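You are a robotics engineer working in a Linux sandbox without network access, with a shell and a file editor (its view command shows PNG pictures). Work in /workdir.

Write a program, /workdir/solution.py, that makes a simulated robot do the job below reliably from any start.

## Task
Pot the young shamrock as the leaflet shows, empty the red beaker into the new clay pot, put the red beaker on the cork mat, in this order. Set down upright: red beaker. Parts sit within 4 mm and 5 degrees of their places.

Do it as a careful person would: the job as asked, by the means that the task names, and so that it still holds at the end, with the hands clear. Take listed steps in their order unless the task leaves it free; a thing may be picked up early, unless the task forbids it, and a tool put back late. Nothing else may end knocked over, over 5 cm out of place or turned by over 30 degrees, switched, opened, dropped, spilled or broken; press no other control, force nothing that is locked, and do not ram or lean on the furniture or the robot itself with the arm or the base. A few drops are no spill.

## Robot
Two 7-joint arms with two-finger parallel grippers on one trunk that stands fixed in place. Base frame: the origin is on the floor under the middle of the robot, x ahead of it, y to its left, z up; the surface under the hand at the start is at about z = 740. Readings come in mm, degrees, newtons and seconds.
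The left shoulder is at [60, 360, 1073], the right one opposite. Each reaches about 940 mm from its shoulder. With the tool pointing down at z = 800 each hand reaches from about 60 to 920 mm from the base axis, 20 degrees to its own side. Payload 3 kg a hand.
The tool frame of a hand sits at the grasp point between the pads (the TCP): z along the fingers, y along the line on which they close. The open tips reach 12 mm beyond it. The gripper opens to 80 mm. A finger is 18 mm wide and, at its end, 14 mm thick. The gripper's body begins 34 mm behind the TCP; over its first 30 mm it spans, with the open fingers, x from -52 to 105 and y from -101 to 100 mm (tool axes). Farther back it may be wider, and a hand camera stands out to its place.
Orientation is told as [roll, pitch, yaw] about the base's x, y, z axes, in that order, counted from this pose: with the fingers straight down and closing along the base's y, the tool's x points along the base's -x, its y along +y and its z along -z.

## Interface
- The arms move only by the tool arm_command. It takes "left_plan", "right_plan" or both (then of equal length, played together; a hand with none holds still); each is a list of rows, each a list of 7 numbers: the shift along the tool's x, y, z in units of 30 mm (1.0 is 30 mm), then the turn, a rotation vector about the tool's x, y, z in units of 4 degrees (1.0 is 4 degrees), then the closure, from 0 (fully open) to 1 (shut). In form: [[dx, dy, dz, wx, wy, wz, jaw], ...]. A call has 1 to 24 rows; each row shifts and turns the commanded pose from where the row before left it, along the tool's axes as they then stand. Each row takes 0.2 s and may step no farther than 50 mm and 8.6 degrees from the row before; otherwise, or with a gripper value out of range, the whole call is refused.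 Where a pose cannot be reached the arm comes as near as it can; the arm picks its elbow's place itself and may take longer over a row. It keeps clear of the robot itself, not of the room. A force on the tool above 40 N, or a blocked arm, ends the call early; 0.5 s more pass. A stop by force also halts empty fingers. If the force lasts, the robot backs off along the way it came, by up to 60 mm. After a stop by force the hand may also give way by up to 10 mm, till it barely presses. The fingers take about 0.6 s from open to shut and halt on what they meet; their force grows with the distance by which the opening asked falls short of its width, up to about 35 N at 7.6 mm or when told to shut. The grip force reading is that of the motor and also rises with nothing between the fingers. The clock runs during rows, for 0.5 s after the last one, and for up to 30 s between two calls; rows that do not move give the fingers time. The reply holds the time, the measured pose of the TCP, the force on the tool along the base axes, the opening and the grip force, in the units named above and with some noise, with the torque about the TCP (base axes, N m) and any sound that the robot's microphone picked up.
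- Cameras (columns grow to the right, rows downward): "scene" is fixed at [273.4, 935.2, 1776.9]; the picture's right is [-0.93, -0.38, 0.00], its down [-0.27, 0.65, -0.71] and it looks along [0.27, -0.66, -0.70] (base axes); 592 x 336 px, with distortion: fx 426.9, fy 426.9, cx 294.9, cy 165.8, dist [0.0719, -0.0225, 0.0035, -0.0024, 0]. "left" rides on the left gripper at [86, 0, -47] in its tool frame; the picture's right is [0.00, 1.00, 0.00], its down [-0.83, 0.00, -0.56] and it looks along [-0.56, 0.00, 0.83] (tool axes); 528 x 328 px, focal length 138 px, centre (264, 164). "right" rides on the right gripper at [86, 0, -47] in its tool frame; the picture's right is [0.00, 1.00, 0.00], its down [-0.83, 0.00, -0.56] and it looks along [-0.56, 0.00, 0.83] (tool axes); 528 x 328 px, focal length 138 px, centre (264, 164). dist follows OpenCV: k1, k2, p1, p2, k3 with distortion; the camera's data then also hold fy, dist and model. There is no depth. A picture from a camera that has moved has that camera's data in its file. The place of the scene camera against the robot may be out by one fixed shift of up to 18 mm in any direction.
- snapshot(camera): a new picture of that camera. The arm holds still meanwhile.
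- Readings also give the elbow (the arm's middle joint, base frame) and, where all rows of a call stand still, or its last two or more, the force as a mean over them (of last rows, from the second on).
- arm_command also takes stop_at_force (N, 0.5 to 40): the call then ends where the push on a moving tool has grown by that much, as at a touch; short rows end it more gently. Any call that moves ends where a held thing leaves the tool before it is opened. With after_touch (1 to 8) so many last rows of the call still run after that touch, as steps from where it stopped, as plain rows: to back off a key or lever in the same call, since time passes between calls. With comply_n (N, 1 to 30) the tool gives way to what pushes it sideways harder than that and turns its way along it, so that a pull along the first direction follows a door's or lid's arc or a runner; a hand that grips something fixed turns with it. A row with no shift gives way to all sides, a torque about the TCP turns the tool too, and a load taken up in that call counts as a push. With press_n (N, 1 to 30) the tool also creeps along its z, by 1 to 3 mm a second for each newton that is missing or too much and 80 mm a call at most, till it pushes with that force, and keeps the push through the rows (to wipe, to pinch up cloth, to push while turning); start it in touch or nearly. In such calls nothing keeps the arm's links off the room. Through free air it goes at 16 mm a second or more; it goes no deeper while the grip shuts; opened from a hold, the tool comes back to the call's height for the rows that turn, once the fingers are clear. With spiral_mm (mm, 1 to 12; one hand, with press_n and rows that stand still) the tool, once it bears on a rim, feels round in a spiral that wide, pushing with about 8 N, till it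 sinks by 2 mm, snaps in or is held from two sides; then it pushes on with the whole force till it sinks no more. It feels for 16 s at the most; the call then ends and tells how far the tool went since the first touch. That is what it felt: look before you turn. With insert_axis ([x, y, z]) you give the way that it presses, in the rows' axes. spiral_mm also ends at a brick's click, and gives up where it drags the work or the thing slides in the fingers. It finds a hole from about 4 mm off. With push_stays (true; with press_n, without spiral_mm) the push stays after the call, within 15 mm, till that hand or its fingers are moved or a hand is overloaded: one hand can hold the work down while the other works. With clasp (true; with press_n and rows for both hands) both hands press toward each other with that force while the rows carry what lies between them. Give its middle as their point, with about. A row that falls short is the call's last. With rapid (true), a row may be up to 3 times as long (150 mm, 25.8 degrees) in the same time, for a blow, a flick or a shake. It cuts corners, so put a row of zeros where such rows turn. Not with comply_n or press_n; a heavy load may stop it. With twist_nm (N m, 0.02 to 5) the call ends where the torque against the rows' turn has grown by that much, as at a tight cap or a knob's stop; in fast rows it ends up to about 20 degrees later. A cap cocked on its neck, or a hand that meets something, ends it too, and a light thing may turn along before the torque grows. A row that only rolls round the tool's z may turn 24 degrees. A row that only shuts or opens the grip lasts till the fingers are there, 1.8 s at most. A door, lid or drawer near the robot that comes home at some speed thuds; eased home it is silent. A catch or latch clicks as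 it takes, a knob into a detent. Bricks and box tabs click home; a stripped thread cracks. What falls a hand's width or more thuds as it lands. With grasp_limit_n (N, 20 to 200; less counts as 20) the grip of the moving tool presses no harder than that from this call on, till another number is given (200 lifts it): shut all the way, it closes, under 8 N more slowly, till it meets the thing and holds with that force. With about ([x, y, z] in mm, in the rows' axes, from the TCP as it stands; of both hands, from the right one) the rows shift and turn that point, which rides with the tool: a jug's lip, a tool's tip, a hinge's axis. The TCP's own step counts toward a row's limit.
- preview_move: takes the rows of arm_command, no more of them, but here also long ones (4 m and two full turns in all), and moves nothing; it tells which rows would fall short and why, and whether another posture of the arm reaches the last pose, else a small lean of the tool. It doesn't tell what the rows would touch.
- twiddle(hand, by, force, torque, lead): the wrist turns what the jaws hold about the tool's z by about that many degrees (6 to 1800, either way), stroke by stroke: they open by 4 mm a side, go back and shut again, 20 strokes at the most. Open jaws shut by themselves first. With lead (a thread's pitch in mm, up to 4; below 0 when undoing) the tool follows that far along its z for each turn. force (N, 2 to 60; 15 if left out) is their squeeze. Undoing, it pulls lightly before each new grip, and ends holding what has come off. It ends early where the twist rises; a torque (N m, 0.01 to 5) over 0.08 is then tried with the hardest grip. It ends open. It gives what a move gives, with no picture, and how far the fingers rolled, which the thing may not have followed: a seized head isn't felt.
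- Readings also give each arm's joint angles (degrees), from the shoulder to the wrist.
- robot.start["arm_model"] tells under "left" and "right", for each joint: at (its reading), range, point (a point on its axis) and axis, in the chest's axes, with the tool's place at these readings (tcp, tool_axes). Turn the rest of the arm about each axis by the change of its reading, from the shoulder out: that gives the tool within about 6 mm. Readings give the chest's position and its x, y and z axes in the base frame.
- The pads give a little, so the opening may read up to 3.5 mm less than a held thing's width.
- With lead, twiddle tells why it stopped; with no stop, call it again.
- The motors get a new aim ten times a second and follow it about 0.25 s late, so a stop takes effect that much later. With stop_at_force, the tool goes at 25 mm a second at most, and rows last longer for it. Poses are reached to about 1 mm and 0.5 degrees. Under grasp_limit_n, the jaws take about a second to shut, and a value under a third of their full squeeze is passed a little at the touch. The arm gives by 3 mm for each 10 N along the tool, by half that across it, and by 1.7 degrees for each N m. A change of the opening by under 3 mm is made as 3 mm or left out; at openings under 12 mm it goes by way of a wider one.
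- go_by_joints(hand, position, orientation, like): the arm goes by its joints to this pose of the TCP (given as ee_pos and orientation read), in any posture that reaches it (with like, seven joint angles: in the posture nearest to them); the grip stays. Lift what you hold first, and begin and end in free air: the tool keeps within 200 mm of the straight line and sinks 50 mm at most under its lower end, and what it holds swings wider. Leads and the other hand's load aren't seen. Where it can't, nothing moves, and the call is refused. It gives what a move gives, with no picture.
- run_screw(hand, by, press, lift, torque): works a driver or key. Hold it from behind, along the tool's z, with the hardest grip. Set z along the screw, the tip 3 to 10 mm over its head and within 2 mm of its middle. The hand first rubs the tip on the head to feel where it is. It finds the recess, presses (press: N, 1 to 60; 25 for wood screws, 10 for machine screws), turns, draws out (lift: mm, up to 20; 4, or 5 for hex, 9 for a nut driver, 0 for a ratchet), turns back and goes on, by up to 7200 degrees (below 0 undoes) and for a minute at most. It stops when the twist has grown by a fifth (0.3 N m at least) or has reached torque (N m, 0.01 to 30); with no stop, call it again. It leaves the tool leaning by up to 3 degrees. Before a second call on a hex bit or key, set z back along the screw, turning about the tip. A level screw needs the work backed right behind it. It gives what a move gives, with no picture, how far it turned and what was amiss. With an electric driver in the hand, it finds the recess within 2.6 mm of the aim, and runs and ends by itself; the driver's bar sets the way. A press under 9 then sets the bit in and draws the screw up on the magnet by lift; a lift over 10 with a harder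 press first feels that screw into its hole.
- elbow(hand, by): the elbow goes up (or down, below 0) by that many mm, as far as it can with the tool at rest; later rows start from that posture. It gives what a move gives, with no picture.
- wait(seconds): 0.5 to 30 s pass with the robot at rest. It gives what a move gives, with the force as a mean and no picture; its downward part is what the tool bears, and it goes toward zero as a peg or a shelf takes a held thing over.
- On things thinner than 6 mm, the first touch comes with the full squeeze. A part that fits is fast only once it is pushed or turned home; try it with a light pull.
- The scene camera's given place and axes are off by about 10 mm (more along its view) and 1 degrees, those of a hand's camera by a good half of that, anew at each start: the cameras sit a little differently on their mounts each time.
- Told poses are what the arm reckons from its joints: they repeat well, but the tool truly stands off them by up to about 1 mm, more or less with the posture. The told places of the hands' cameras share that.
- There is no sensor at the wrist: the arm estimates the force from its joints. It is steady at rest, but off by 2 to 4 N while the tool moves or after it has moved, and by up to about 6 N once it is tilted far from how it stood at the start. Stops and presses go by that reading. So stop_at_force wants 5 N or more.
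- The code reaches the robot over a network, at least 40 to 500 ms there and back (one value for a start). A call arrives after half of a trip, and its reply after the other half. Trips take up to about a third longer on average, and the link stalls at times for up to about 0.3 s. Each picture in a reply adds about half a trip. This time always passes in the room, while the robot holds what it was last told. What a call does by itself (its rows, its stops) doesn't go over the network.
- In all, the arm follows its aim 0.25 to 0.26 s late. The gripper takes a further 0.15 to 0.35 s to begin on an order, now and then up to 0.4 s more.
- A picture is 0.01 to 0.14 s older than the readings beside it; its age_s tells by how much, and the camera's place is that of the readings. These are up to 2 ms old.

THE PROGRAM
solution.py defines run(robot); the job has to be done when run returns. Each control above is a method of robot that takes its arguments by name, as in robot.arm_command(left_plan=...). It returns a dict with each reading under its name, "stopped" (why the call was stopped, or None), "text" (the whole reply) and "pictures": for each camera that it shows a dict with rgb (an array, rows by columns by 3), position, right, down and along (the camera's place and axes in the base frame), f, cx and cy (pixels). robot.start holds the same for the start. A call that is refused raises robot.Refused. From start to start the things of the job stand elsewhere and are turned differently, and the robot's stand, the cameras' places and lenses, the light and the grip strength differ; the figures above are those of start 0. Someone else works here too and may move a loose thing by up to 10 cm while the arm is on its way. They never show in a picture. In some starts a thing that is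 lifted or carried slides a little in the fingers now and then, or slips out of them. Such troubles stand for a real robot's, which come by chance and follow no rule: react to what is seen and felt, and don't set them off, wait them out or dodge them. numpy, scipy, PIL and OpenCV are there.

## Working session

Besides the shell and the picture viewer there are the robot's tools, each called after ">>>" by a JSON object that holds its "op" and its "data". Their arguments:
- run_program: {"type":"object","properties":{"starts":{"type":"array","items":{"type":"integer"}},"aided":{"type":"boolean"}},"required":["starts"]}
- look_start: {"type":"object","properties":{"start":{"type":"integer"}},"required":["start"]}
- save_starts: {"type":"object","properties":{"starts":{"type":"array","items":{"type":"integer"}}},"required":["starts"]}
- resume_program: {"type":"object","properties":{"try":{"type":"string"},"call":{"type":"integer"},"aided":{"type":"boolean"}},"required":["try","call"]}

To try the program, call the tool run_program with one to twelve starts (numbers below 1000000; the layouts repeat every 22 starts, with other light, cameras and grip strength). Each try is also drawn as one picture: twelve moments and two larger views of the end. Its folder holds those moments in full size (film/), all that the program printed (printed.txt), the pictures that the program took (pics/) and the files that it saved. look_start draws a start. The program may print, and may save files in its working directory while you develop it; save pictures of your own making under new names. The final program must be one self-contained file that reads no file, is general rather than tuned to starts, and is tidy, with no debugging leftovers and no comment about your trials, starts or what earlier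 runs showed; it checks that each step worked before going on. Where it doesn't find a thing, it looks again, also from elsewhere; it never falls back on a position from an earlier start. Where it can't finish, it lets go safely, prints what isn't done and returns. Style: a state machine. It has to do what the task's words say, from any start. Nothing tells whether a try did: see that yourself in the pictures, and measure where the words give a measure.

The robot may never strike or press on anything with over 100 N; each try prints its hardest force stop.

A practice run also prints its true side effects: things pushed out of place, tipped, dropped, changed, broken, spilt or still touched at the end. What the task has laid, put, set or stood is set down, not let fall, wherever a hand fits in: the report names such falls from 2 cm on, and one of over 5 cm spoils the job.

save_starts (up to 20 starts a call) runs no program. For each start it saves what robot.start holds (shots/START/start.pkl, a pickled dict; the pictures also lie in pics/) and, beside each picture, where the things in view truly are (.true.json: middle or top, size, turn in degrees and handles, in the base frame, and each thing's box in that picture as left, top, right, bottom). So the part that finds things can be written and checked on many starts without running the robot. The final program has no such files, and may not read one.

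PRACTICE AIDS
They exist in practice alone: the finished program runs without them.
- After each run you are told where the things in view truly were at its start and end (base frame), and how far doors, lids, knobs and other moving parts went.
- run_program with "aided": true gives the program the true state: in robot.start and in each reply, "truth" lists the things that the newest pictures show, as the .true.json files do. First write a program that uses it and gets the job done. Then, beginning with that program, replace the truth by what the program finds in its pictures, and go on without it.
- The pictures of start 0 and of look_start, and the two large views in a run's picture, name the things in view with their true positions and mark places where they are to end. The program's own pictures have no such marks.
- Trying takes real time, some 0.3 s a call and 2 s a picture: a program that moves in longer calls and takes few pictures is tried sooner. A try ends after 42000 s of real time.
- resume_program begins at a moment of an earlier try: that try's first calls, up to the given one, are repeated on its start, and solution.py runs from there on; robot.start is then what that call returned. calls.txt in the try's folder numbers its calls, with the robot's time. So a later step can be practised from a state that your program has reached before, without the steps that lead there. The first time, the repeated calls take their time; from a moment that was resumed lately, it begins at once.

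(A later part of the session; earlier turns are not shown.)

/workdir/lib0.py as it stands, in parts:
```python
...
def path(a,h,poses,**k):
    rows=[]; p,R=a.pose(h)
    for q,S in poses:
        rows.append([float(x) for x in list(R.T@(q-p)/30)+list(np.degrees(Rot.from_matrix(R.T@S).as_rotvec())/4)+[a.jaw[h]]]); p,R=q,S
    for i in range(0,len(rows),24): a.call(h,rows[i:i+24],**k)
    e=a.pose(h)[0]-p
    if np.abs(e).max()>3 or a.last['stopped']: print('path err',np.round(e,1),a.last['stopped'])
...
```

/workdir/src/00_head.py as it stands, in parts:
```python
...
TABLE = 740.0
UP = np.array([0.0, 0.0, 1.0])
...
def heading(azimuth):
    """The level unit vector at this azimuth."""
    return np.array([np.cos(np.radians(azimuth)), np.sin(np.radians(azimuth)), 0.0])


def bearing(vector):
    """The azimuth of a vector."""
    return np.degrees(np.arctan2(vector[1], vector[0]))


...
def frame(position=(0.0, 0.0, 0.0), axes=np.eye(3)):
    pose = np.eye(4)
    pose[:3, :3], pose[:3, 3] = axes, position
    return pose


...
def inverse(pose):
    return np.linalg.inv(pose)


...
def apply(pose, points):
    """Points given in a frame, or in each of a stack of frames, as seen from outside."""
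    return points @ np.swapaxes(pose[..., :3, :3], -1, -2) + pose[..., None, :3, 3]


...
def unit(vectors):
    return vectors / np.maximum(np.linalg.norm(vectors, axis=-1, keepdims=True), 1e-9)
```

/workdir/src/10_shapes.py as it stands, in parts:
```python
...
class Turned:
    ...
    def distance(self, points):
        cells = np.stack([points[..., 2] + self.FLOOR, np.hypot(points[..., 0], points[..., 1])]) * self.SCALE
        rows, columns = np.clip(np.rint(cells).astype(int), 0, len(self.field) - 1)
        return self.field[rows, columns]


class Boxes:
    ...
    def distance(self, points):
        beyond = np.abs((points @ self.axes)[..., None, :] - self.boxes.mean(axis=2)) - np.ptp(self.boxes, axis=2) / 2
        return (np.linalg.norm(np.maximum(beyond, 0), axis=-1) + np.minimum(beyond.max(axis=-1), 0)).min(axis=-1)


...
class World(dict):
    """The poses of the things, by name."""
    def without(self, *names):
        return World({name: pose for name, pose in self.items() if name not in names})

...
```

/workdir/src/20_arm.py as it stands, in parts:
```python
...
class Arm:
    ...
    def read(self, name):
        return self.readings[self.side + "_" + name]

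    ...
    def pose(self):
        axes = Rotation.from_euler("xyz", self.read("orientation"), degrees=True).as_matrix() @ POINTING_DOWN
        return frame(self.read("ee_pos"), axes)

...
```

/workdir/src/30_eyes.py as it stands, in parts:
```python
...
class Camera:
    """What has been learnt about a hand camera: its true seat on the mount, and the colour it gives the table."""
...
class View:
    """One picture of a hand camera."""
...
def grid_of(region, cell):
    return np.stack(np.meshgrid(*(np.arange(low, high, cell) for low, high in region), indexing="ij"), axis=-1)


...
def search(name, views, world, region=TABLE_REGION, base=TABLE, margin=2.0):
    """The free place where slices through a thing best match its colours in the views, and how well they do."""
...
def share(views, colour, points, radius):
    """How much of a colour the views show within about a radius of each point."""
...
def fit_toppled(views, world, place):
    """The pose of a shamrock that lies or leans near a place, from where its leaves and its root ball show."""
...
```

```bash
cd /workdir; cat src/10_shapes.py; sed -n 18,107p src/00_head.py
```

```text
# ------------------------------------------------------------------------------------------------------ things

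def ring(radius, z, count=64):
    angles = np.linspace(0, 2 * np.pi, count, endpoint=False)
    return np.column_stack([radius * np.cos(angles), radius * np.sin(angles), np.full(count, float(z))])


def corners(box):
    """The corners of a box that is given by its spans along x, y and z."""
    return np.array(list(product(*box)), float)


def lattice(box, spacing):
    """Points all over the faces of a box."""
    points = np.array(list(product(*(np.linspace(a, b, int(np.ceil(abs(b - a) / spacing)) + 1) for a, b in box))))
    return points[np.isclose(points[:, :, None], np.array(box)).any(axis=(1, 2))]


class Turned:
    """A round solid, given by its half section (radius, z); each hull lists the circles of a convex part of it."""
    SCALE, SIZE, FLOOR = 2, 400, 200

    def __init__(self, section, *hulls):
        section = np.array(section, float)
        solid = np.zeros((self.SIZE * self.SCALE,) * 2, np.uint8)
        cv2.fillPoly(solid, [np.rint((section + (0, self.FLOOR)) * self.SCALE).astype(np.int32)], 1)
        outside, inside = (cv2.distanceTransform(m, cv2.DIST_L2, cv2.DIST_MASK_PRECISE) for m in (1 - solid, solid))
        self.field = (outside - inside) / self.SCALE
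        self.hulls = [np.vstack([ring(*circle) for circle in hull]) for hull in hulls or [section]]
        self.skin = np.vstack([ring(r, z, int(r / 2) + 1) for r, z in section])
        self.radius, self.height = section.max(axis=0)

    def distance(self, points):
        cells = np.stack([points[..., 2] + self.FLOOR, np.hypot(points[..., 0], points[..., 1])]) * self.SCALE
        rows, columns = np.clip(np.rint(cells).astype(int), 0, len(self.field) - 1)
        return self.field[rows, columns]


class Boxes:
    """A solid made of boxes, which may all lean by one angle about x."""

    def __init__(self, *boxes, lean=0.0):
        self.boxes, self.axes = np.array(boxes, float), turning((lean, 0.0, 0.0))
        self.hulls = [lattice(box, 14) @ self.axes.T for box in boxes]
        self.skin = np.vstack(self.hulls)
        self.radius, self.height = np.hypot(*self.skin.T[:2]).max(), self.skin[:, 2].max()

    def distance(self, points):
        beyond = np.abs((points @ self.axes)[..., None, :] - self.boxes.mean(axis=2)) - np.ptp(self.boxes, axis=2) / 2
        return (np.linalg.norm(np.maximum(beyond, 0), axis=-1) + np.minimum(beyond.max(axis=-1), 0)).min(axis=-1)


class Stand(Boxes):
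    """A box with a round recess."""

    def distance(self, points):
        recess = np.maximum(np.linalg.norm((points - RECESS)[..., :2], axis=-1) - 67.5, 6 - points[..., 2])
        return np.maximum(super().distance(points), -recess)


SHAPES = {
    "stand": Stand(((-87.7, 87.7), (-103.7, 103.7), (0, 20.2))),
    "saucer": Turned([(0, 0), (64.2, 0), (71.55, 26.2), (65.8, 26.2), (54.7, 4.5), (0, 4.5)]),
    "pot": Turned([(0, 0), (47, 0), (56, 34), (66, 68.6), (69, 68.6), (70.7, 85.4), (64.5, 85.4), (42.2, 7), (0, 7)],
                  [(47, 0), (66, 68.6)], [(69, 68.6), (70.7, 85.4)]),
    "drainage disc": Turned([(0, 0), (27.7, 0), (27.7, 11), (0, 11)]),
    "coir disc": Turned([(0, 0), (27.7, 0), (27.7, 12), (0, 12)]),
    "shamrock": Turned([(0, 0), (22, 0), (27.5, 46), (48, 62), (48, 80), (42, 90), (29, 110), (16, 121), (0, 128)],
                       [(22.4, 0), (24.1, 5), (26.3, 18), (27.2, 32), (27.2, 40), (24.7, 46)]),
    "label": Boxes(((-27.7, 27.7), (-2, 2), (14, 43.4)), ((-7, 7), (-2, 2), (0, 14))),
    "block": Boxes(((-34, 34), (-25, 25), (0, 21))),
    "beaker": Turned([(0, 0), (25.8, 0), (26.7, 35), (27.6, 70), (28.5, 105), (29.4, 139.7), (27, 139.7), (23, 4),
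                      (0, 4)]),
    "mat": Boxes(((-54.8, 54.8), (-54.8, 54.8), (0, 5))),
    "leaflet": Boxes(((-210, 210), (0, 4), (0, 297)), lean=-27.0),
}

# The places of the parts in the stand's frame, and how far the label's foot is above that of its block.
SLOT = np.array([0.0, -87.5, 21.0])
RECESS = np.array([0.0, 16.0, 0.0])
SEATS = {name: frame(RECESS + UP * height) for name, height in
         {"saucer": 6.0, "pot": 11.5, "drainage disc": 19.0, "coir disc": 31.0, "shamrock": 44.0}.items()}
SEATS["label"] = frame(SLOT - UP * 14)
LABEL_RISE = 7.0

# The poses of the things that can topple, as they lie round a point on the table.
LYING = {"shamrock": frame((0, -60, 23), turning((-77, 0, 0))), "label": frame((0, -22, 2), turning((-90, 0, 0)))}

# The gripper in its tool frame: housing, connector, camera and the camera's stalk.
PALM = [((-20, 20), (-100, 100), (-60, -34)), ((-28, 28), (-102, 102), (-155, -60)),
        ((-52, -28), (-16, 16), (-80, -44)), ((72, 114), (-16, 16), (-82, -50)), ((28, 72), (-5, 5), (-98, -72))]
PALM_POINTS = np.vstack([lattice(box, 11 if box[2][1] > -55 else 22) for box in PALM])
LENS, GAZE = np.array([86.0, 0.0, -47.0]), np.array([-0.5633, 0.0, 0.8262])


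def fingers(opening):
    """The boxes of both fingers in the tool frame."""
    sections = ((9, 14, (0, 12)), (10, 17, (-8, 0)), (10.5, 22, (-17, -8)), (10.5, 25, (-34, -17)))
    return [((-width, width), sorted((side * opening / 2, side * (opening / 2 + thickness))), span)
            for side in (1, -1) for width, thickness, span in sections]


def gripper_points(opening):
    return np.vstack([PALM_POINTS] + [lattice(box, 9) for box in fingers(opening)])


class World(dict):
    """The poses of the things, by name."""

    def without(self, *names):
        return World({name: pose for name, pose in self.items() if name not in names})

    def moved(self, name, pose):
        return World({**self, name: pose})

    def distance(self, points, limit=60.0, table=True):
        """How far the points are from the nearest thing or the table, up to a limit."""
        flat = points.reshape(-1, 3)
        nearest = np.minimum(flat[:, 2] - TABLE, limit) if table else np.full(len(flat), limit)
        for name, pose in self.items():
            shape = SHAPES[name]
            offset, span = flat - place_of(pose), shape.radius + limit + shape.height * np.hypot(*pose[:2, 2])
            near = (offset[:, 0] ** 2 + offset[:, 1] ** 2 < span ** 2) & (offset[:, 2] < shape.height + span)
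            nearest[near] = np.minimum(nearest[near], shape.distance(offset[near] @ pose[:3, :3]))
        return nearest.reshape(points.shape[:-1])

    def clearance(self, poses, points, limit=25.0, table=True):
        """For each pose, the gap that is left round the points that ride with it."""
        return np.concatenate([self.distance(apply(poses[k:k + 200], points), limit, table).min(axis=1)
                               for k in range(0, len(poses) + 1, 200)])

    def settled(self, name, pose):
        """Where a thing comes to stand if it sinks straight down from a pose."""
        heights = np.append(np.arange(pose[2, 3] + 3, TABLE, -0.5), TABLE)
        sunk = np.array([upright(*place_of(pose)[:2], z, yaw_of(pose)) for z in heights])
        foot = SHAPES[name].skin[SHAPES[name].skin[:, 2] < 1] / 2
        blocked = self.without(name).clearance(sunk, foot, table=False) < 0
        return sunk[np.append(blocked[1:], True).argmax()]



# ---------------------------------------------------------------------------------------------------- geometry

TABLE = 740.0
UP = np.array([0.0, 0.0, 1.0])
POINTING_DOWN = np.diag([-1.0, 1.0, -1.0])


def heading(azimuth):
    """The level unit vector at this azimuth."""
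    return np.array([np.cos(np.radians(azimuth)), np.sin(np.radians(azimuth)), 0.0])


def bearing(vector):
    """The azimuth of a vector."""
    return np.degrees(np.arctan2(vector[1], vector[0]))


def wrapped(angle):
    return (angle + 180.0) % 360.0 - 180.0


def frame(position=(0.0, 0.0, 0.0), axes=np.eye(3)):
    pose = np.eye(4)
    pose[:3, :3], pose[:3, 3] = axes, position
    return pose


def turning(vector):
    """The rotation matrix of a rotation vector."""
    return Rotation.from_rotvec(np.radians(vector)).as_matrix()


def upright(x=0.0, y=0.0, z=0.0, yaw=0.0):
    return frame((x, y, z), turning(UP * yaw))


def shifted(pose, offset):
    return frame(offset) @ pose


def backed(pose, distance):
    """A tool pose, drawn back along the fingers."""
    return pose @ frame((0.0, 0.0, -distance))


def inverse(pose):
    return np.linalg.inv(pose)


def place_of(pose):
    return pose[..., :3, 3]


def yaw_of(pose):
    return bearing(pose[:3, 0])


def apply(pose, points):
    """Points given in a frame, or in each of a stack of frames, as seen from outside."""
    return points @ np.swapaxes(pose[..., :3, :3], -1, -2) + pose[..., None, :3, 3]


def turn_between(first, second):
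    """The rotation vector that leads from one pose to another, in the axes of the first."""
    return np.degrees(Rotation.from_matrix(first[:3, :3].T @ second[:3, :3]).as_rotvec())


def apart(first, second):
    """The distance and the angle between two poses."""
    return np.linalg.norm(place_of(first) - place_of(second)), np.linalg.norm(turn_between(first, second))


def blend(first, second, share):
    return frame(place_of(first) + share * (place_of(second) - place_of(first)),
                 first[:3, :3] @ turning(share * turn_between(first, second)))


def leaning(azimuth, lean, camera_up=False):
    """Tool axes with the fingers leaning from straight down toward an azimuth; the jaws close level."""
    ahead, angle = heading(azimuth), np.radians(lean)
    along = np.sin(angle) * ahead - np.cos(angle) * UP
    camera = (np.cos(angle) * ahead + np.sin(angle) * UP) * (1 if camera_up else -1)
    return np.column_stack([camera, np.cross(along, camera), along])


def unit(vectors):
    return vectors / np.maximum(np.linalg.norm(vectors, axis=-1, keepdims=True), 1e-9)
```

```bash
cd /workdir; cat debug_tail.py; cat /tmp/x_f.py; cat mkresume.py; ls runs/178_start1051 | head -20; cat lib0.py | head -60
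```

```text
import pickle as _pk, traceback as _tb, time as _time
def tilt_of(pose): return np.degrees(np.arccos(np.clip(pose[2, 2], -1.0, 1.0)))
_NAMES={'wooden pot stand':'stand','yellow name label':'label','glazed saucer':'saucer','new clay pot':'pot','drainage disc':'drainage disc','coir disc':'coir disc','young shamrock':'shamrock','red beaker':'beaker','cork mat':'mat','little label block':'block','leaflet':'leaflet'}
class _Spy:
    def __init__(s,r):
        s.r=r; s.start=r.start; s.Refused=r.Refused; s.T={}; s.U={}; s.t=0; s.job=None; s.f=open('log.txt','w'); s.n=0; s.views=0; s.take(r.start,'start',{})
    def log(s,*a): print('%5.1f #%d'%(s.t,s.n),*a,file=s.f,flush=True)
    def take(s,rep,what,kw):
        s.t=rep.get('time_s',s.t); j=s.job
        if rep.get('stopped'): s.log('   STOP',what,str(rep['stopped'])[:90])
        txt=rep.get('text','')
        for line in txt.split('\n'):
            if any(w in line.lower() for w in ('sound','heard','short','spiral','felt')): s.log('   TEXT',line[:5],line[line.find('can:')+4:][:110] if 'can:' in line else line[:160],np.round(rep.get(j.arm.side+'_joint angles',0)) if j and j.arm else '')
        s.raw=rep.get('truth') or getattr(s,'raw',[])
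        for t in rep.get('truth') or []:
            k=_NAMES.get(t['name'])
            if 'tuft' in t['name']: s.U[t['name'][:3]]=t
            if not k or 'centre' not in t: continue
            o=s.T.get(k); s.T[k]=t
            if o and j and not (j.name==k and j.arm and j.arm.closure==1):
                d=np.subtract(t['centre'],o['centre'])
                if np.linalg.norm(d[:2])>2.5: s.log('   MOVED',k,o['centre'],d,'yaw',t['yaw']-o['yaw'],'tilt',t['tilt'],what,'tcp',np.round(place_of(j.arm.pose)-o['centre']) if j.arm else '', '->',np.round(np.subtract(rep.get(j.arm.side+'_ee_pos',(0,0,0)),o['centre'])) if j.arm else '')
    def __getattr__(s,n):
        f=getattr(s.r,n)
        def g(**k):
            s.n+=1
            try: rep=f(**k)
            except s.Refused as e: s.log('   REFUSED',n,str(e)[:150]); raise
            s.take(rep,n,k); return rep
        return g
    def err(s,k,P):
        t=s.T.get(k)
        if not t or P is None: return '?'
        h={'shamrock':23,'leaflet':0}.get(k,SHAPES[k].height/2); d=apply(P,UP[None]*h)[0]-t['centre']
        per={'stand':360,'mat':90,'label':360,'shamrock':360}.get(k)
        return 'e(%.1f,%.1f,%.1f'%tuple(d)+(' y%.0f'%((yaw_of(P)-t['yaw']+per/2)%per-per/2) if per else '')+(' t%.0f/%d'%(tilt_of(P),t['tilt']) if t['tilt'] or tilt_of(P)>.5 else '')+')'
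    def miss(s,k):
        if k not in s.T or 'stand' not in s.T: return ''
        b=s.T['mat' if k=='beaker' else 'stand']; t=s.T[k]; P=upright(*b['centre'][:2],740,b['yaw'])@SEATS.get(k,np.eye(4))
        return 'TRUEMISS (%.1f,%.1f) z%d tilt%d'%(*((t['centre']-place_of(P))@P[:3,:3])[:2],t['foot_top_z'][0],t['tilt'])
def run(robot):
    S=_Spy(robot); job=S.job=Job(S); G=globals(); last={}
    def wrapf(n):
        f=G[n]
        def g(*a,**k):
            r=f(*a,**k); last[n]=r; return r
        G[n]=g
    for n in ('fit','fit_foliage','search','measure','fit_holes','fit_brim','fit_fallen','fit_toppled','fit_label'): wrapf(n)
    def F(k,w='measure'):
        r=last.get('fit',{}).get(k) if w=='fit' else last.get(w); return 's%.2f/%d %s'%(r.support,r.count,S.err(k,r.pose)) if r else ''
    def wrap(n,after):
        f=getattr(job,n)
        def g(*a,**k):
            t0=_time.process_time(); r=f(*a,**k); m=after(r,*a)
            if m is not None: S.log(n,m,'(%.0fs cpu)'%(_time.process_time()-t0) if n=='choose' else '')
            return r
        g.__name__=n; setattr(job,n,g)
    def looked(v,arm):
        S.views+=1
        if SAVE: _pk.dump(dict(rgb=v.rgb.astype(np.uint8),told=v.told,f=v.focal,c=v.centre,tool=v.tool,opening=v.opening,joints=arm.joints,load=dict(v.load),mount=v.camera.mount,white=v.camera.white,side=arm.side,world=dict(job.world),truth=dict(S.T),raw=S.raw),open('v%03d.pkl'%S.views,'wb'))
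    wrap('look',looked)
    nm=lambda r:getattr(r,'__name__',r)
    wrap('survey',lambda r:' '.join(k[:4]+S.err(k,p) for k,p in job.world.items() if k!='leaflet')+' mounts %s'%[np.round(place_of(c.mount),1).tolist() for c in job.cameras.values()])
    wrap('choose',lambda r:'== %s: PRESS'%job.todo[0] if nm(r)=='press' else '== NO TRANSFER' if not job.transfer else r and '== %s: %s %s grip%d cost%.0f %s'%(job.todo[0],job.name,job.arm.side,[np.allclose(g.tool,job.transfer.grip) for g in handling_of(job.name,job.world).grips].index(True)+100*toppled(job.name,job.world),job.transfer.cost,'' if job.asides is None else 'ASIDE %s'%np.round(place_of(job.asides[0,0]))))
    wrap('dump',lambda r:'DUMPED -> %s %s'%(nm(r),[(S.T[k]['centre'],S.T[k]['tilt']) for k in DISCS]+[np.round(place_of(job.delivery.goal[0]))]))
    wrap('inspect',lambda r,k,*a:'v%d INSPECT %s %s %s'%(S.views,k,bool(r),F(k,{'shamrock':'fit_toppled','label':'fit_label'}.get(k,'fit_fallen'))))
    for n in ('approach','carry','divert','pour','recover'): wrap(n,lambda r:'-> '+nm(r) if nm(r) in('recover','divert','choose') else None)
    def slid():
        t=S.T.get(job.name); n=inverse(job.transfer.grip); h={'shamrock':23}.get(job.name,SHAPES[job.name].height/2)
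        return np.round(apply(inverse(job.arm.pose),np.array([t['centre']]))[0]-apply(n,UP[None]*h)[0],1) if t else ''
    wrap('grasp',lambda r:'open %.1f -> %s intool %s'%(job.arm.opening,nm(r),slid()))
    wrap('set_down',lambda r:'-> %s goal z%.0f %s'%(nm(r),job.delivery.goal[0,2,3],S.miss(job.name)))
    jd=job.judge
    def judge():
        k=job.todo[0]
        if k!='soil' and job.miss()<20:
            B=job.world['stand']; S.log('SEEN',k,'%.1f'%job.miss(),'seen (%.1f,%.1f)'%tuple((place_of(job.world[k]-B@SEATS[k])@B[:3,:3])[:2]) if k in SEATS else '',S.miss(k),'yaw %.0f'%yaw_of(B))
        return jd()
    job.judge=judge
    wrap('confirm',lambda r,k,v:'v%d %s %s %s'%(S.views,k,r,F(k))) 
    wrap('weigh_up',lambda r,v:'v%d %s o%.1f prior%s %s'%(S.views,r,v.opening,S.err(job.name,v.load[job.name]),F(job.name,'fit_brim' if job.name=='beaker' else 'measure')))
    wrap('examine',lambda r,k,*a:'v%d %s %s '%(S.views,k,bool(r))+('%.2f %s'%(last['fit_foliage'].support,S.err(k,last['fit_foliage'].pose)) if k=='shamrock' and 'fit_foliage' in last else F(k)))
    wrap('find',lambda r,k,*a:None if r and job.ground is None else 'v%d %s %s %.2f %s'%(S.views,k,r,last.get('search',(0,0))[1],F(k,'fit_holes' if k[0]=='d' else 'fit')))
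    wrap('seek',lambda r,k:'v%d %s %s %s'%(S.views,k,bool(r),S.err(k,job.world.get(k))))
    wrap('watch',lambda r,v:'v%d doubted %s'%(S.views,job.doubted) if job.doubted else None)
    ffs=job.feel_for_slot
    def feel(tool):
        n=S.n; r=ffs(tool); S.log('DABS',(S.n-n+1)//3,None if r is None else np.round(place_of(r-tool)@job.delivery.goal[0,:3,:3],1)[:2],'tilt',S.T['label']['tilt']); return r
    job.feel_for_slot=feel
    wrap('travel',lambda r,*a:None if r else 'FAILED')
    pour=job.pour
    def poured():
        G_=pourings(job.world); k_=np.abs(G_-job.delivery.goal)[:,:,:2].sum(axis=(1,2,3)).argmin(); R=apply(job.delivery.goal[-1],ring(29,140)); az=bearing(R[R[:,2].argmin()]-place_of(job.world['pot'])); S.log('POUR',POURS[k_],'az %.0f plant-rel %.0f'%(az,(az-S.T['shamrock']['yaw'])%360),S.err('pot',job.world['pot']),S.err('beaker',job.arm.pose@job.held),S.miss('shamrock')); r=pour(); S.log('POURED',S.miss('shamrock'),S.miss('coir disc'),S.miss('pot')); return r
    job.pour=poured
    nud=job.nudge
    def nudged():
        k=job.todo[0]; a=S.miss(k); g=job.delivery.goal; w=job.miss(); r=nud(); S.log('NUDGE',k,a,'>',S.miss(k),'way %.1f az %.0f'%(w+1,bearing(place_of(g[1]-g[0]))-S.T['stand']['yaw']),nm(r),S.miss('pot')); return r
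    job.nudge=nudged
    rel=job.release
    def release():
        k=job.name
        if not job.holding() or not job.delivery: return rel()
        cen=lambda:np.array(S.T[k]['centre'],float)
        g=place_of(job.delivery.goal[0])+UP*{'shamrock':23}.get(k,SHAPES[k].height/2); a=cen(); t=S.T[k]['tilt']; o=job.arm.opening; P=job.arm.pose; rel(); b=cen()
        y=unit((job.delivery.goal[0] if k in DISCS else P)[:3,1]*(1,1,0))*(-1 if k in DISCS else 1); ax=np.column_stack([np.cross(UP,y),y,UP])
        S.log('REL',k[:4],'g%d'%[np.allclose(x.tool,job.transfer.grip) for x in HANDLING[k].grips+RIGHTING.grips+RAISING.grips].index(True),'o%.1f t%d'%(o,t),*np.round((a-g)@ax,1),'>',*np.round((b-g)@ax,1))
    job.release=release
    HOOK(job,S)
    try: job.run()
    except Exception: S.log(_tb.format_exc()); print(_tb.format_exc()[-300:])
    if not job.todo and AFTER:
        pot=place_of(job.world['pot'])
        for d in ((0,0,290),(-110,-90,250),(-110,90,250)): job.look_from(pot+d,pot+UP*40)
        job.park(job.arm)
    S.log('END todo',job.todo,job.flaws,' '.join(k[:4]+' '+S.miss(k)[9:] for k in list(SEATS)+['beaker']))
SAVE=AFTER=True
def HOOK(job,S): pass
import random as _rd
TUFT=dict(fir=17,sec=91,thi=165,fou=235,fif=306); K='shamrock'
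def true_pose(L):
    U=[t for t in L if 'tuft' in t['name']]; c=[t for t in L if t['name']=='young shamrock']
    if len(U)<2: return None
    A=[heading(TUFT[t['name'][:3]]+90) for t in U]; R=Rotation.align_vectors([t['axis'] for t in U],A)[0].as_matrix()
    foot=np.array(c[0]['centre'])-R@UP*23 if c else np.mean([t['pivot']-R@(8.5*heading(TUFT[t['name'][:3]])+UP*48) for t in U],axis=0)
    return frame(foot,R)
def levelled(P):
    z=P[:3,2]; x=unit(np.cross(z,UP)); return frame(place_of(P),np.column_stack([x,np.cross(z,x),z]))
def HOOK(job,S):
    rng=_rd.Random(SEED); st=dict(at=None,left=N,on=False)
    if STUB:
        def inspect(name,views,region,real=job.inspect):
            if name!=K: return real(name,views,region)
            P=true_pose(S.raw); place=apply(P,UP[None]*85)[0] if P is not None else np.array(S.T[K]['centre'],float); place=(place+[rng.gauss(0,12) for _ in range(3)])*(1,1,0)+UP*TABLE; v0=S.views; Q=None
            for eye in CLOSE_UPS:
                job.look_from(place+eye+UP*SHAPES[K].height,place); P=true_pose(S.raw); Q=Q if P is None else P
            S.log('STUB v%d-%d'%(v0+1,S.views),None if Q is None else (np.round(place_of(Q)),'tilt %.0f az %.0f'%(tilt_of(Q),bearing(Q[:3,2]))),'pot dist %.0f'%np.linalg.norm((S.T[K]['centre']-place_of(job.world['pot']))[:2]))
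            if Q is None or Q[2,2]>.96: return False
            job.note(K,levelled(Q)); return True
        job.inspect=inspect
    for arm in job.arms:
        def mk(arm):
            cmd=arm.command
            def command(rows,**o):
                if job.name!=K or job.held is None or arm.closure!=1 or not st['left'] or _time.time()-T0_>LIMIT or job.asides is not None or not job.delivery or len(rows)<6 or not st['on']: return cmd(rows,**o)
                if st['at'] is None:
                    P=place_of(np.concatenate([[arm.pose@job.held],job.delivery.path])); L=np.linalg.norm(np.diff(P,axis=0),axis=1).sum(); st['f']=rng.uniform(*SPAN); st['at']=st['f']*L
                for i,r in enumerate(rows):
                    st['at']-=30*np.linalg.norm(r[:3])
                    if st['at']<0:
                        w=1-(arm.opening+14)/80; rows=[list(x) for x in rows[:i+2]]
                        for x in rows[max(0,i-2):]: x[6]=w
                        cmd(rows); cmd([[0.]*6+[w]]*3); arm.slipped=True; arm.readings['stopped']='slip'; st['left']-=1; job.tries.clear(); job.alarms.clear(); st['at']=None
                        S.wait(seconds=2.); t=S.T[K]; S.log('SLIP f%.2f'%st['f'],'from z%.0f'%(arm.pose@job.held)[2,3],'went %.0f'%np.linalg.norm((t['centre']-place_of(arm.pose@job.held))[:2]),t['centre'],S.miss(K)); return
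                return cmd(rows,**o)
            arm.command=command
        mk(arm)
    ca=job.carry
    def carry():
        job.delivery=None; st['on']=job.name==K and job.todo[0]==K and job.miss()>60; return ca()
    carry.__name__='carry'; job.carry=carry
    ch=job.choose
    def choose():
        st['on']=False; st['at']=None
        if job.todo[0]=='label' and (_time.time()-T0_>LIMIT or not st['left']): job.todo=[]; return None
        if job.todo[0]=='label':
            job.todo.insert(0,K); g=free_placings(job.arms,K,job.world.moved(K,HOME),job.ground); job.transfer=plan_transfer(job.arms,K,g,job.world)
            job.arm,job.name,job.asides,job.handling=job.transfer.arm,K,g,HANDLING[K]; return job.approach
        return ch()
    choose.__name__='choose'; job.choose=choose; HOME=job.world.get(K)
AFTER=False; T0_=_time.time()
# mkresume.py run view first_todo -> prints tail that restores the job's state
import sys,pickle,glob,lib0
run,i,first=sys.argv[1],int(sys.argv[2]),sys.argv[3]; cams={}
for k in range(1,i+1):
    d=pickle.load(open('/workdir/runs/%s/v%03d.pkl'%(run,k),'rb')); cams[d['side']]=(d['mount'],d['white'])
    if k==11: g=d['world']
for k in range(i+1,200):
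    if all(c[1] is not None for c in cams.values()): break
    e=pickle.load(open('/workdir/runs/%s/v%03d.pkl'%(run,k),'rb'))
    if cams[e['side']][1] is None: cams[e['side']]=(e['mount'],e['white'])
st=dict(cams={k:(m.tolist(),w.tolist()) for k,(m,w) in cams.items()},world={k:p.tolist() for k,p in d['world'].items()},g={k:p.tolist() for k,p in g.items()},side=d['side'],truth=d['truth'])
print('STATE=%r\nFIRST=%r\nMODEL=%r'%(st,first,lib0.MODEL))
print('''
_J=Job.__init__
def _init(self,robot):
    robot.start.setdefault('arm_model',MODEL); robot.start.setdefault('chest position',[0,0,1072.9]); robot.start.setdefault('chest axes',np.eye(3).tolist())
    _J(self,robot); robot.T.update(STATE['truth'])
    if 'left_ee_pos' not in self.readings: self.readings.update(robot.wait(seconds=.5))
    for a in self.arms:
        self.cameras[a].mount,self.cameras[a].white=map(np.array,STATE['cams'][a.side])
        if a.side==STATE['side']: self.arm=a
    self.world=World({k:np.array(p) for k,p in STATE['world'].items()}); self.todo=self.todo[self.todo.index(FIRST):]
    self.ground=cv2.convexHull(np.vstack([apply(np.array(p),SHAPES[n].skin)[:,:2] for n,p in STATE['g'].items()]).astype(np.float32))
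    self.survey=lambda:self.choose
Job.__init__=_init
''')
calls.txt
film
film.png
log.txt
pics
printed.txt
solution.py
v001.pkl
v002.pkl
v003.pkl
v004.pkl
v005.pkl
v006.pkl
v007.pkl
v008.pkl
v009.pkl
v010.pkl
v011.pkl
v012.pkl
v013.pkl
import numpy as np, pickle
from scipy.spatial.transform import Rotation as Rot
R0=np.diag([-1.,1,-1])
def ori(r=0,p=0,y=0): return Rot.from_euler('xyz',[r,p,y],degrees=True).as_matrix()@R0
class A:
    def __init__(s,robot):
        s.r=robot; s.last=robot.start; s.jaw={'left':0.,'right':0.}
        for h in s.jaw:
            o=s.last[h+'_opening']; s.jaw[h]=0. if o>79 else 1.
        s.verbose=False
    def pose(s,h): return np.array(s.last[h+'_ee_pos'],float), ori(*s.last[h+'_orientation'])
    def rows(s,h,p1,R1,step=35,turn=7,n=None):
        p0,Ra=s.pose(h); p1=np.array(p1,float)
        w=Rot.from_matrix(Ra.T@R1).as_rotvec()
        n=n or int(max(1,np.ceil(np.linalg.norm(p1-p0)/step),np.ceil(np.degrees(np.linalg.norm(w))/turn)))
        out=[]; R=Ra
        for i in range(n):
            out.append(list(R.T@(p1-p0)/n/30)+list(np.degrees(w)/n/4)+[s.jaw[h]])
            R=R@Rot.from_rotvec(w/n).as_matrix()
        return [[float(x) for x in r] for r in out]
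    def call(s,h,rows,**k):
        s.last=s.r.arm_command(**{h+'_plan':rows},**k); return s.last
    def move(s,h,p1,R1,step=35,turn=7,**k):
        rows=s.rows(h,p1,R1,step,turn)
        for i in range(0,len(rows),24):
            r=s.call(h,rows[i:i+24],**k)
            if r['stopped']: break
        p,R=s.pose(h)
        print(h[0],np.round(p1),'err',np.round(p-p1,1),round(np.degrees(Rot.from_matrix(R.T@R1).magnitude()),1),(r['stopped'] or '')[:18],'F',r[h+'_contact_force'],'open',r[h+'_opening']) if (r['stopped'] or np.abs(p-p1).max()>3 or s.verbose) else 0
        return r
    def grip(s,h,mm,**k):
        s.jaw[h]=float(1-mm/80)
        r=s.call(h,[[0]*6+[s.jaw[h]]],**k)
        print(h,'grip',mm,r[h+'_opening'],r[h+'_grasp_force'],r[h+'_contact_force'],r['stopped']); return r
    def snap(s,c,name=None):
        r=s.r.snapshot(camera=c); p=r['pictures'][c]
        if name: pickle.dump(dict(pic=p,reading={k:v for k,v in r.items() if k!='pictures'}),open(name+'.pkl','wb'))
        return p
    def look(s,h,target,dist,R,name=None):
        cam=np.array(target,float)-R@np.array([-.5633,0,.8262])*dist
        s.move(h,cam-R@np.array([86,0,-47.]),R); return s.snap(h,name)
    def T(s,name,cam=None,pic=None):
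        if cam:
            r=s.r.snapshot(camera=cam)
            if pic: pickle.dump(dict(pic=r['pictures'][cam],reading={k:v for k,v in r.items() if k!='pictures'}),open(pic+'.pkl','wb'))
        else: r=s.r.start
        for t in r['truth']:
            if t['name']==name and 'centre' in t: return t
def rim(c,r,z,az,tilt,flip):
    a,t=np.radians([az,tilt]); e=np.array([np.cos(a),np.sin(a),0]); Z=np.array([0,0,1.])
    zt=-np.cos(t)*Z-np.sin(t)*e; yt=flip*(np.cos(t)*e-np.sin(t)*Z)
    return np.array([c[0],c[1],z])+r*e, np.c_[np.cross(yt,zt),yt,zt]
def recess(t):
    y=np.radians(t['yaw']); return np.array(t['centre'][:2])+16*np.array([-np.sin(y),np.cos(y)])
def show(t): print('   TRUE',t and (t['name'],t['centre'],t.get('yaw'),t.get('tilt'),t.get('foot_top_z')))
Z=np.array([0,0,1.])
def slant(az,al,up):
    a,t=np.radians([az,al]); e=np.array([np.cos(a),np.sin(a),0])
    zt=np.sin(t)*e-np.cos(t)*Z; xt=(np.cos(t)*e+np.sin(t)*Z)*(1 if up else -1)
    return np.c_[xt,np.cross(zt,xt),zt]
```

```bash
cd /workdir; cat > /tmp/lv.py <<'E'
import sys,pickle,glob,re
sys.path.insert(0,'/workdir')
exec(''.join(open(f).read() for f in sorted(glob.glob('/workdir/src/*.py'))))
TUFT=dict(fir=17,sec=91,thi=165,fou=235,fif=306)
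def tilt_of(pose): return np.degrees(np.arccos(np.clip(pose[2, 2], -1.0, 1.0)))
def true_pose(L):
    U=[t for t in L if 'tuft' in t['name']]; c=[t for t in L if t['name']=='young shamrock']
    if len(U)<2: return None
    A=[heading(TUFT[t['name'][:3]]+90) for t in U]; R=Rotation.align_vectors([t['axis'] for t in U],A)[0].as_matrix()
    foot=np.array(c[0]['centre'])-R@UP*23 if c else np.mean([t['pivot']-R@(8.5*heading(TUFT[t['name'][:3]])+UP*48) for t in U],axis=0)
    return frame(foot,R)
def load(run,k):
    d=pickle.load(open('/workdir/runs/%s/v%03d.pkl'%(run,k),'rb')); c=Camera(); c.mount,c.white=d['mount'],d['white']
    v=View.__new__(View); v.rgb=d['rgb'].astype(np.float32); v.camera=c; v.tool=d['tool']; v.opening=d['opening']; v.load=World(d['load']); v.told=d['told']; v.focal=d['f']; v.centre=d['c']; v.maps={}; v.d=d
    return v
def inspections(pat):
    for f in sorted(glob.glob('/workdir/runs/%s/log.txt'%pat)):
        for l in open(f):
            m=re.search(r'inspect v(\d+) INSPECT shamrock',l)
            if m: yield f.split('/')[-2],int(m[1])
def cmp(P,T):
    a=apply(P,UP[None]*104)[0]-apply(T,UP[None]*104)[0]
    return 'top(%5.1f %5.1f %5.1f) axis%3.0f tilt %2.0f/%2.0f'%(*(a@T[:3,:3]),np.degrees(np.arccos(min(1,P[:3,2]@T[:3,2]))),tilt_of(P),tilt_of(T))
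E
cat > /tmp/t1.py <<'E'
exec(open('/tmp/lv.py').read())
for run,k in inspections('1[67]*'):
    try: V=[load(run,j) for j in (k-2,k-1,k)]
    except Exception as e: continue
    T=next((t for t in (true_pose(v.d.get('raw',[])) for v in V[::-1]) if t is not None),None)
    if T is None or tilt_of(T)>62: continue
    W=World(V[-1].d['world']); pot=np.array(V[-1].d['truth']['pot']['centre'])
    b=apply(T,UP[None]*23)[0]; L=apply(T,UP[None]*76)[0]; place=L*(1,1,0)+UP*TABLE
    r=fit_toppled(V,W.without('shamrock'),place)
    print(run,k,'ball r%.0f z%.0f az%.0f leanaz %.0f'%(np.linalg.norm((b-pot)[:2]),b[2],bearing(b-pot),bearing(T[:3,2])),cmp(r.pose,T),'leaves',np.round((apply(r.pose,UP[None]*76)[0]-L)@T[:3,:3]))
E
python3 /tmp/t1.py
```

```text
167_start1044 10 ball r172 z763 az-100 leanaz 0 top(  9.2   7.0 -11.4) axis 22 tilt 22/ 0 leaves [ 2. -0. -9.]
168_start1044 18 ball r26 z808 az-97 leanaz 83 top(  2.9  15.5   0.1) axis  9 tilt 53/62 leaves [ 3. 11.  0.]
168_start1044 37 ball r24 z806 az-90 leanaz 94 top(  2.5   6.1   1.2) axis  7 tilt 46/53 leaves [4. 3. 1.]
170_start1049 73 ball r27 z805 az180 leanaz 174 top( -6.6   2.8  -7.9) axis 17 tilt 22/16 leaves [ 1.  4. -7.]
170_start1049 86 ball r27 z805 az180 leanaz 174 top(  3.5  12.9 -13.5) axis 20 tilt 36/16 leaves [  4.   3. -12.]
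172_start1028 20 ball r96 z785 az-169 leanaz -149 top(  4.9   1.9  -3.4) axis  7 tilt  8/ 1 leaves [ 1.  3. -3.]
172_start1028 30 ball r96 z784 az-179 leanaz 153 top(  7.4  -6.3  -2.7) axis 10 tilt 10/ 1 leaves [ 4. -3. -2.]
178_start1051 54 ball r27 z807 az147 leanaz 128 top(  5.7   1.2  -3.2) axis  3 tilt 10/ 9 leaves [ 4.  2. -3.]
178_start1051 63 ball r26 z806 az133 leanaz 121 top( -2.6   0.3   1.8) axis  5 tilt 12/15 leaves [-1.  2.  2.]
178_start1051 74 ball r24 z804 az163 leanaz 145 top( -5.0   3.1  -4.5) axis 10 tilt 24/22 leaves [-0.  3. -4.]
178_start1051 83 ball r22 z804 az153 leanaz 143 top( -4.2   2.1  -3.8) axis  7 tilt 25/24 leaves [-1.  3. -4.]
178_start1051 92 ball r23 z804 az162 leanaz 143 top(-11.1   6.9 -13.8) axis 27 tilt 42/26 leaves [  1.   5. -11.]
178_start1051 102 ball r22 z804 az162 leanaz 144 top( -9.7   3.5 -14.7) axis 28 tilt 40/26 leaves [  3.   3. -12.]
178_start1051 111 ball r22 z804 az159 leanaz 143 top( -7.9   1.6 -10.0) axis 22 tilt 34/25 leaves [ 3.  2. -8.]
178_start1051 120 ball r24 z803 az147 leanaz 141 top( -9.4   6.2  -9.9) axis 20 tilt 35/21 leaves [ 0.  3. -8.]
178_start1051 129 ball r22 z803 az148 leanaz 139 top(  2.1 -16.7 -22.6) axis 58 tilt 35/24 leaves [ 1.  7. -9.]
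178_start1051 138 ball r22 z803 az148 leanaz 136 top(  8.7   8.2 -13.5) axis 24 tilt 40/25 leaves [ -1.   2. -11.]
178_start1051 147 ball r23 z803 az142 leanaz 135 top( -8.0   1.4  -9.5) axis 22 tilt 35/24 leaves [ 2.  2. -7.]
178_start1051 156 ball r23 z803 az139 leanaz 131 top(-10.2   4.3  -9.0) axis 21 tilt 35/23 leaves [-0.  3. -7.]
178_start1051 166 ball r23 z804 az160 leanaz 129 top(  2.0  -0.0  -3.3) axis  3 tilt 23/25 leaves [ 1.  1. -3.]
```

```bash
cd /workdir; cat > /tmp/t2.py <<'E'
exec(open('/tmp/lv.py').read())
def ft(views, world, place, lam, dz, vert):
    points = place + grid_of([(-80, 81), (-80, 81), (20, 170)], 3.0).reshape(-1, 3)
    green = share(views, "leaves", points, 50)
    leaves = points[green.argmax()] - UP * dz
    ways = unit(grid_of([(-14.5, 15)] * 3, 1.0).reshape(-1, 3))
    balls = np.vstack([leaves + ways * (length, length, vert) for length in (66, 70, 74, 78)])
    unrest = np.abs(world.distance(balls) - 26)
    balls = balls[unrest < unrest.min() + 6]
    ball = balls[np.argmax(share(views, "shamrock", balls, 25) + 0.9 * share(views, "leaves", balls, 25)+lam*unit(leaves-balls)[:,2])]
    axis = unit(leaves - ball)
    level = unit(np.cross(axis, UP))
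    return frame(ball - 26 * axis, np.column_stack([level, np.cross(axis, level), axis])), points[green.argmax()]
for run,k in inspections('1[67]*'):
    try: V=[load(run,j) for j in (k-2,k-1,k)]
    except Exception as e: continue
    T=next((t for t in (true_pose(v.d.get('raw',[])) for v in V[::-1]) if t is not None),None)
    if T is None or tilt_of(T)>62: continue
    W=World(V[-1].d['world'])
    L=apply(T,UP[None]*76)[0]; place=L*(1,1,0)+UP*TABLE
    R=[ft(V,W.without('shamrock'),place,lam,6,50) for lam in (0.5,1,2)]
    print(run[:3],k,'tilt %.0f'%tilt_of(T),'green',np.round(apply(inverse(T),R[0][1][None])[0]),' | '.join(cmp(r[0],T)[:-3] for r in R))
E
python3 /tmp/t2.py
```

```text
167 10 tilt 0 green [ 2.  0. 74.] top(  9.2   7.0 -11.4) axis 22 tilt 22 | top(  9.2   7.0 -11.4) axis 22 tilt 22 | top(  9.2   7.0 -11.4) axis 22 tilt 22
168 18 tilt 62 green [ 2. 18. 92.] top(  2.1  20.1   4.2) axis 21 tilt 41 | top(  0.1  27.7   6.6) axis 35 tilt 27 | top(  0.1  27.7   6.6) axis 35 tilt 27
168 37 tilt 53 green [ 2.  8. 91.] top(  0.9  10.2   6.0) axis 16 tilt 36 | top(  0.9  10.2   6.0) axis 16 tilt 36 | top(  0.9  10.2   6.0) axis 16 tilt 36
170 73 tilt 16 green [ 1.  2. 77.] top( -6.6   2.8  -7.9) axis 17 tilt 22 | top( -6.6   2.8  -7.9) axis 17 tilt 22 | top( -6.6   2.8  -7.9) axis 17 tilt 22
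170 86 tilt 16 green [ 4.  3. 74.] top(  3.5  12.9 -13.5) axis 20 tilt 36 | top(  3.5  12.9 -13.5) axis 20 tilt 36 | top( 14.1   7.5 -13.9) axis 26 tilt 34
172 20 tilt 1 green [ 1.  2. 79.] top(  1.9   3.6  -3.0) axis  2 tilt  4 | top(  1.9   3.6  -3.0) axis  2 tilt  4 | top(  1.9   3.6  -3.0) axis  2 tilt  4
172 30 tilt 1 green [ 4. -3. 80.] top(  4.5  -4.6  -2.0) axis  3 tilt  4 | top(  4.5  -4.5  -2.0) axis  3 tilt  4 | top(  4.5  -4.5  -2.0) axis  3 tilt  4
178 54 tilt 9 green [ 4.  1. 79.] top(  3.3   0.7  -3.0) axis  3 tilt  7 | top(  3.2   0.0  -3.0) axis  4 tilt  6 | top(  2.9  -0.9  -3.0) axis  6 tilt  4
178 63 tilt 15 green [-1.  0. 84.] top( -2.8  -1.4   1.8) axis  8 tilt  8 | top( -2.8  -1.5   1.8) axis  8 tilt  8 | top( -2.8  -1.5   1.8) axis  8 tilt  8
178 74 tilt 22 green [-0.  1. 79.] top( -3.7   3.3  -4.2) axis  7 tilt 23 | top( -3.7   3.3  -4.2) axis  7 tilt 23 | top( -2.8   3.5  -4.3) axis  5 tilt 23
178 83 tilt 24 green [-0.  0. 80.] top( -4.2   2.1  -3.8) axis  7 tilt 25 | top( -3.3   2.3  -3.9) axis  5 tilt 24 | top( -3.3   2.3  -3.9) axis  5 tilt 24
178 92 tilt 26 green [-1.  3. 76.] top(  2.7 -14.3 -18.8) axis 53 tilt 27 | top(  2.7 -14.3 -18.8) axis 53 tilt 27 | top(  2.7 -14.3 -18.8) axis 53 tilt 27
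178 102 tilt 26 green [ 1.  1. 74.] top( -9.7   3.5 -14.7) axis 28 tilt 40 | top(  4.6 -16.1 -22.2) axis 57 tilt 31 | top(  4.6 -16.1 -22.2) axis 57 tilt 31
178 111 tilt 25 green [ 1. -0. 77.] top(  7.1   4.5  -8.7) axis 15 tilt 33 | top(  7.1   4.5  -8.7) axis 15 tilt 33 | top(  7.1   4.5  -8.7) axis 15 tilt 33
178 120 tilt 21 green [-1.  2. 77.] top( -9.4   6.2  -9.9) axis 20 tilt 35 | top( -9.4   6.2  -9.9) axis 20 tilt 35 | top( -9.4   6.2  -9.9) axis 20 tilt 35
178 129 tilt 24 green [ 1.  1. 75.] top(  3.6 -15.7 -22.8) axis 57 tilt 34 | top(  3.6 -15.7 -22.8) axis 57 tilt 34 | top(  3.6 -15.7 -22.8) axis 57 tilt 34
178 138 tilt 25 green [ 1.  1. 75.] top(  8.7   8.2 -13.5) axis 24 tilt 40 | top(  2.4 -16.2 -21.9) axis 57 tilt 33 | top(  2.4 -16.2 -21.9) axis 57 tilt 33
178 147 tilt 24 green [ 2. -0. 78.] top( -8.0   1.4  -9.5) axis 22 tilt 35 | top( -8.0   1.4  -9.5) axis 22 tilt 35 | top( -8.0   1.4  -9.5) axis 22 tilt 35
178 156 tilt 23 green [-1.  1. 78.] top(-10.2   4.3  -9.0) axis 21 tilt 35 | top(-10.2   4.3  -9.0) axis 21 tilt 35 | top(-10.2   4.3  -9.0) axis 21 tilt 35
178 166 tilt 25 green [ 2. -1. 80.] top(  2.0  -0.0  -3.3) axis  3 tilt 23 | top(  2.0  -0.0  -3.3) axis  3 tilt 23 | top( -2.8  -2.3  -3.9) axis 12 tilt 22
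```

```bash
cd /workdir; cat > /tmp/t2.py <<'E'
exec(open('/tmp/lv.py').read())
def ft(views, world, leaves, lam, k, tol):
    ways = unit(grid_of([(-14.5, 15)] * 3, 1.0).reshape(-1, 3))
    balls = np.vstack([leaves + ways * (length, length, k*length if k else 50) for length in (66, 70, 74, 78)])
    unrest = np.abs(world.distance(balls) - 26)
    balls = balls[unrest < unrest.min() + tol]
    ball = balls[np.argmax(share(views, "shamrock", balls, 25) + 0.9 * share(views, "leaves", balls, 25)+lam*unit(leaves-balls)[:,2])]
    axis = unit(leaves - ball)
    level = unit(np.cross(axis, UP))
    return frame(ball - 26 * axis, np.column_stack([level, np.cross(axis, level), axis]))
C=[(0,0,6),(0,.6,6),(.3,.6,6),(.6,.6,6),(.3,.57,6),(.3,.63,6)]; E=[]
for run,k in inspections('1[67]*'):
    try: V=[load(run,j) for j in (k-2,k-1,k)]
    except Exception as e: continue
    T=next((t for t in (true_pose(v.d.get('raw',[])) for v in V[::-1]) if t is not None),None)
    if T is None: continue
    W=World(V[-1].d['world'])
    L=apply(T,UP[None]*76)[0]; place=L*(1,1,0)+UP*TABLE
    points = place + grid_of([(-80, 81), (-80, 81), (20, 170)], 3.0).reshape(-1, 3)
    leaves=points[share(V, "leaves", points, 50).argmax()]-UP*6
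    R=[ft(V,W.without('shamrock'),leaves,*c) for c in C]
    e=[(np.linalg.norm(apply(r-T,UP[None]*95)[0]),np.degrees(np.arccos(min(1,r[:3,2]@T[:3,2])))) for r in R]; E.append((tilt_of(T),e))
    if tilt_of(T)<65: print(run[:3],'%3d'%k,'tilt %2.0f'%tilt_of(T),' | '.join('%4.1f %2.0f'%x for x in e))
A=np.array([e for t,e in E if t>=65]); print(len(A),np.round(A.mean(0),1).tolist(),np.round(A.max(0),1).tolist())
E
python3 /tmp/t2.py
```

```text
167  10 tilt  0 13.6 22 | 12.3 22 |  5.1  5 |  5.1  5 |  6.4  5 |  4.4  5
167  21 tilt 64  8.3  6 |  8.1  4 |  9.2 10 | 34.6 70 |  9.5  9 |  9.0 12
167  24 tilt 64  8.3  6 |  8.1  4 |  9.3 11 | 34.6 70 |  9.7  9 |  9.9 15
167  37 tilt 64  6.8  8 |  6.7  6 |  9.4 13 | 33.9 70 | 35.9 71 |  8.8 15
168  18 tilt 62 14.3  9 | 14.5  7 | 16.4 13 | 40.0 66 | 16.9 12 | 16.0 15
168  37 tilt 53  6.0  7 |  6.6  5 | 10.1 14 | 27.8 49 | 11.3 12 |  8.3 13
168  81 tilt 64  1.9  5 |  2.0  1 |  1.8  7 |  6.9 11 |  0.5  6 |  0.3  6
170  73 tilt 16  9.1 17 |  5.2  6 |  5.2  6 |  5.2  6 |  7.0  6 |  3.6  6
170  86 tilt 16 16.7 20 |  6.8  2 |  6.0  5 |  6.0  5 |  6.8  6 |  5.8  5
172  20 tilt  1  5.5  7 |  6.0 10 |  3.9  5 |  3.9  5 |  3.9  5 |  4.1  4
172  30 tilt  1  8.6 10 | 12.8 10 |  7.4  4 |  7.4  4 | 14.2 10 |  7.5  4
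178  54 tilt  9  6.3  3 |  9.6  4 |  9.3  4 |  8.0  5 | 11.0  4 |  7.7  3
178  63 tilt 15  2.8  5 | 12.2  4 | 12.6  7 | 12.8 10 | 14.6  8 | 10.6  7
178  74 tilt 22  6.4 10 |  8.5 11 |  8.0  8 |  7.7  6 |  7.3  6 |  6.4  7
178  83 tilt 24  5.4  7 |  6.1  8 |  5.8  6 |  5.8  6 |  9.6  6 |  6.3  6
178  92 tilt 26 15.9 27 |  8.0  8 |  7.6  6 |  7.9  7 |  7.6  8 |  7.0  5
178 102 tilt 26 15.2 28 |  2.9  5 |  2.8  2 |  2.8  2 |  2.6  5 |  3.3  5
178 111 tilt 25 10.6 22 |  3.8  3 |  3.8  3 |  3.8  3 |  1.5  3 |  1.6  3
178 120 tilt 21 12.5 20 |  7.8  9 |  5.9  7 |  5.3  4 |  8.1  4 |  6.3  7
178 129 tilt 24 20.5 58 |  2.8  4 |  3.4  2 |  3.4  2 |  4.8  2 |  3.3  2
178 138 tilt 25 15.2 24 |  3.1  5 |  3.1  5 |  3.1  5 |  4.8  1 |  2.3  5
178 147 tilt 24 10.1 22 |  4.7  1 |  2.6  2 |  2.6  2 |  6.6  1 |  3.0  2
178 156 tilt 23 11.6 21 |  7.2  7 |  4.7  2 |  4.7  2 |  8.0  2 |  5.1  2
178 166 tilt 25  3.8  3 |  7.0  3 |  6.8  4 |  6.8  4 |  6.6  5 |  5.1  5
23 [[7.0, 5.7], [7.2, 5.4], [8.4, 9.1], [8.6, 9.6], [8.6, 9.1], [8.2, 9.0]] [[13.7, 13.3], [13.7, 13.5], [39.6, 78.2], [39.9, 78.8], [41.6, 80.0], [37.7, 77.9]]
```

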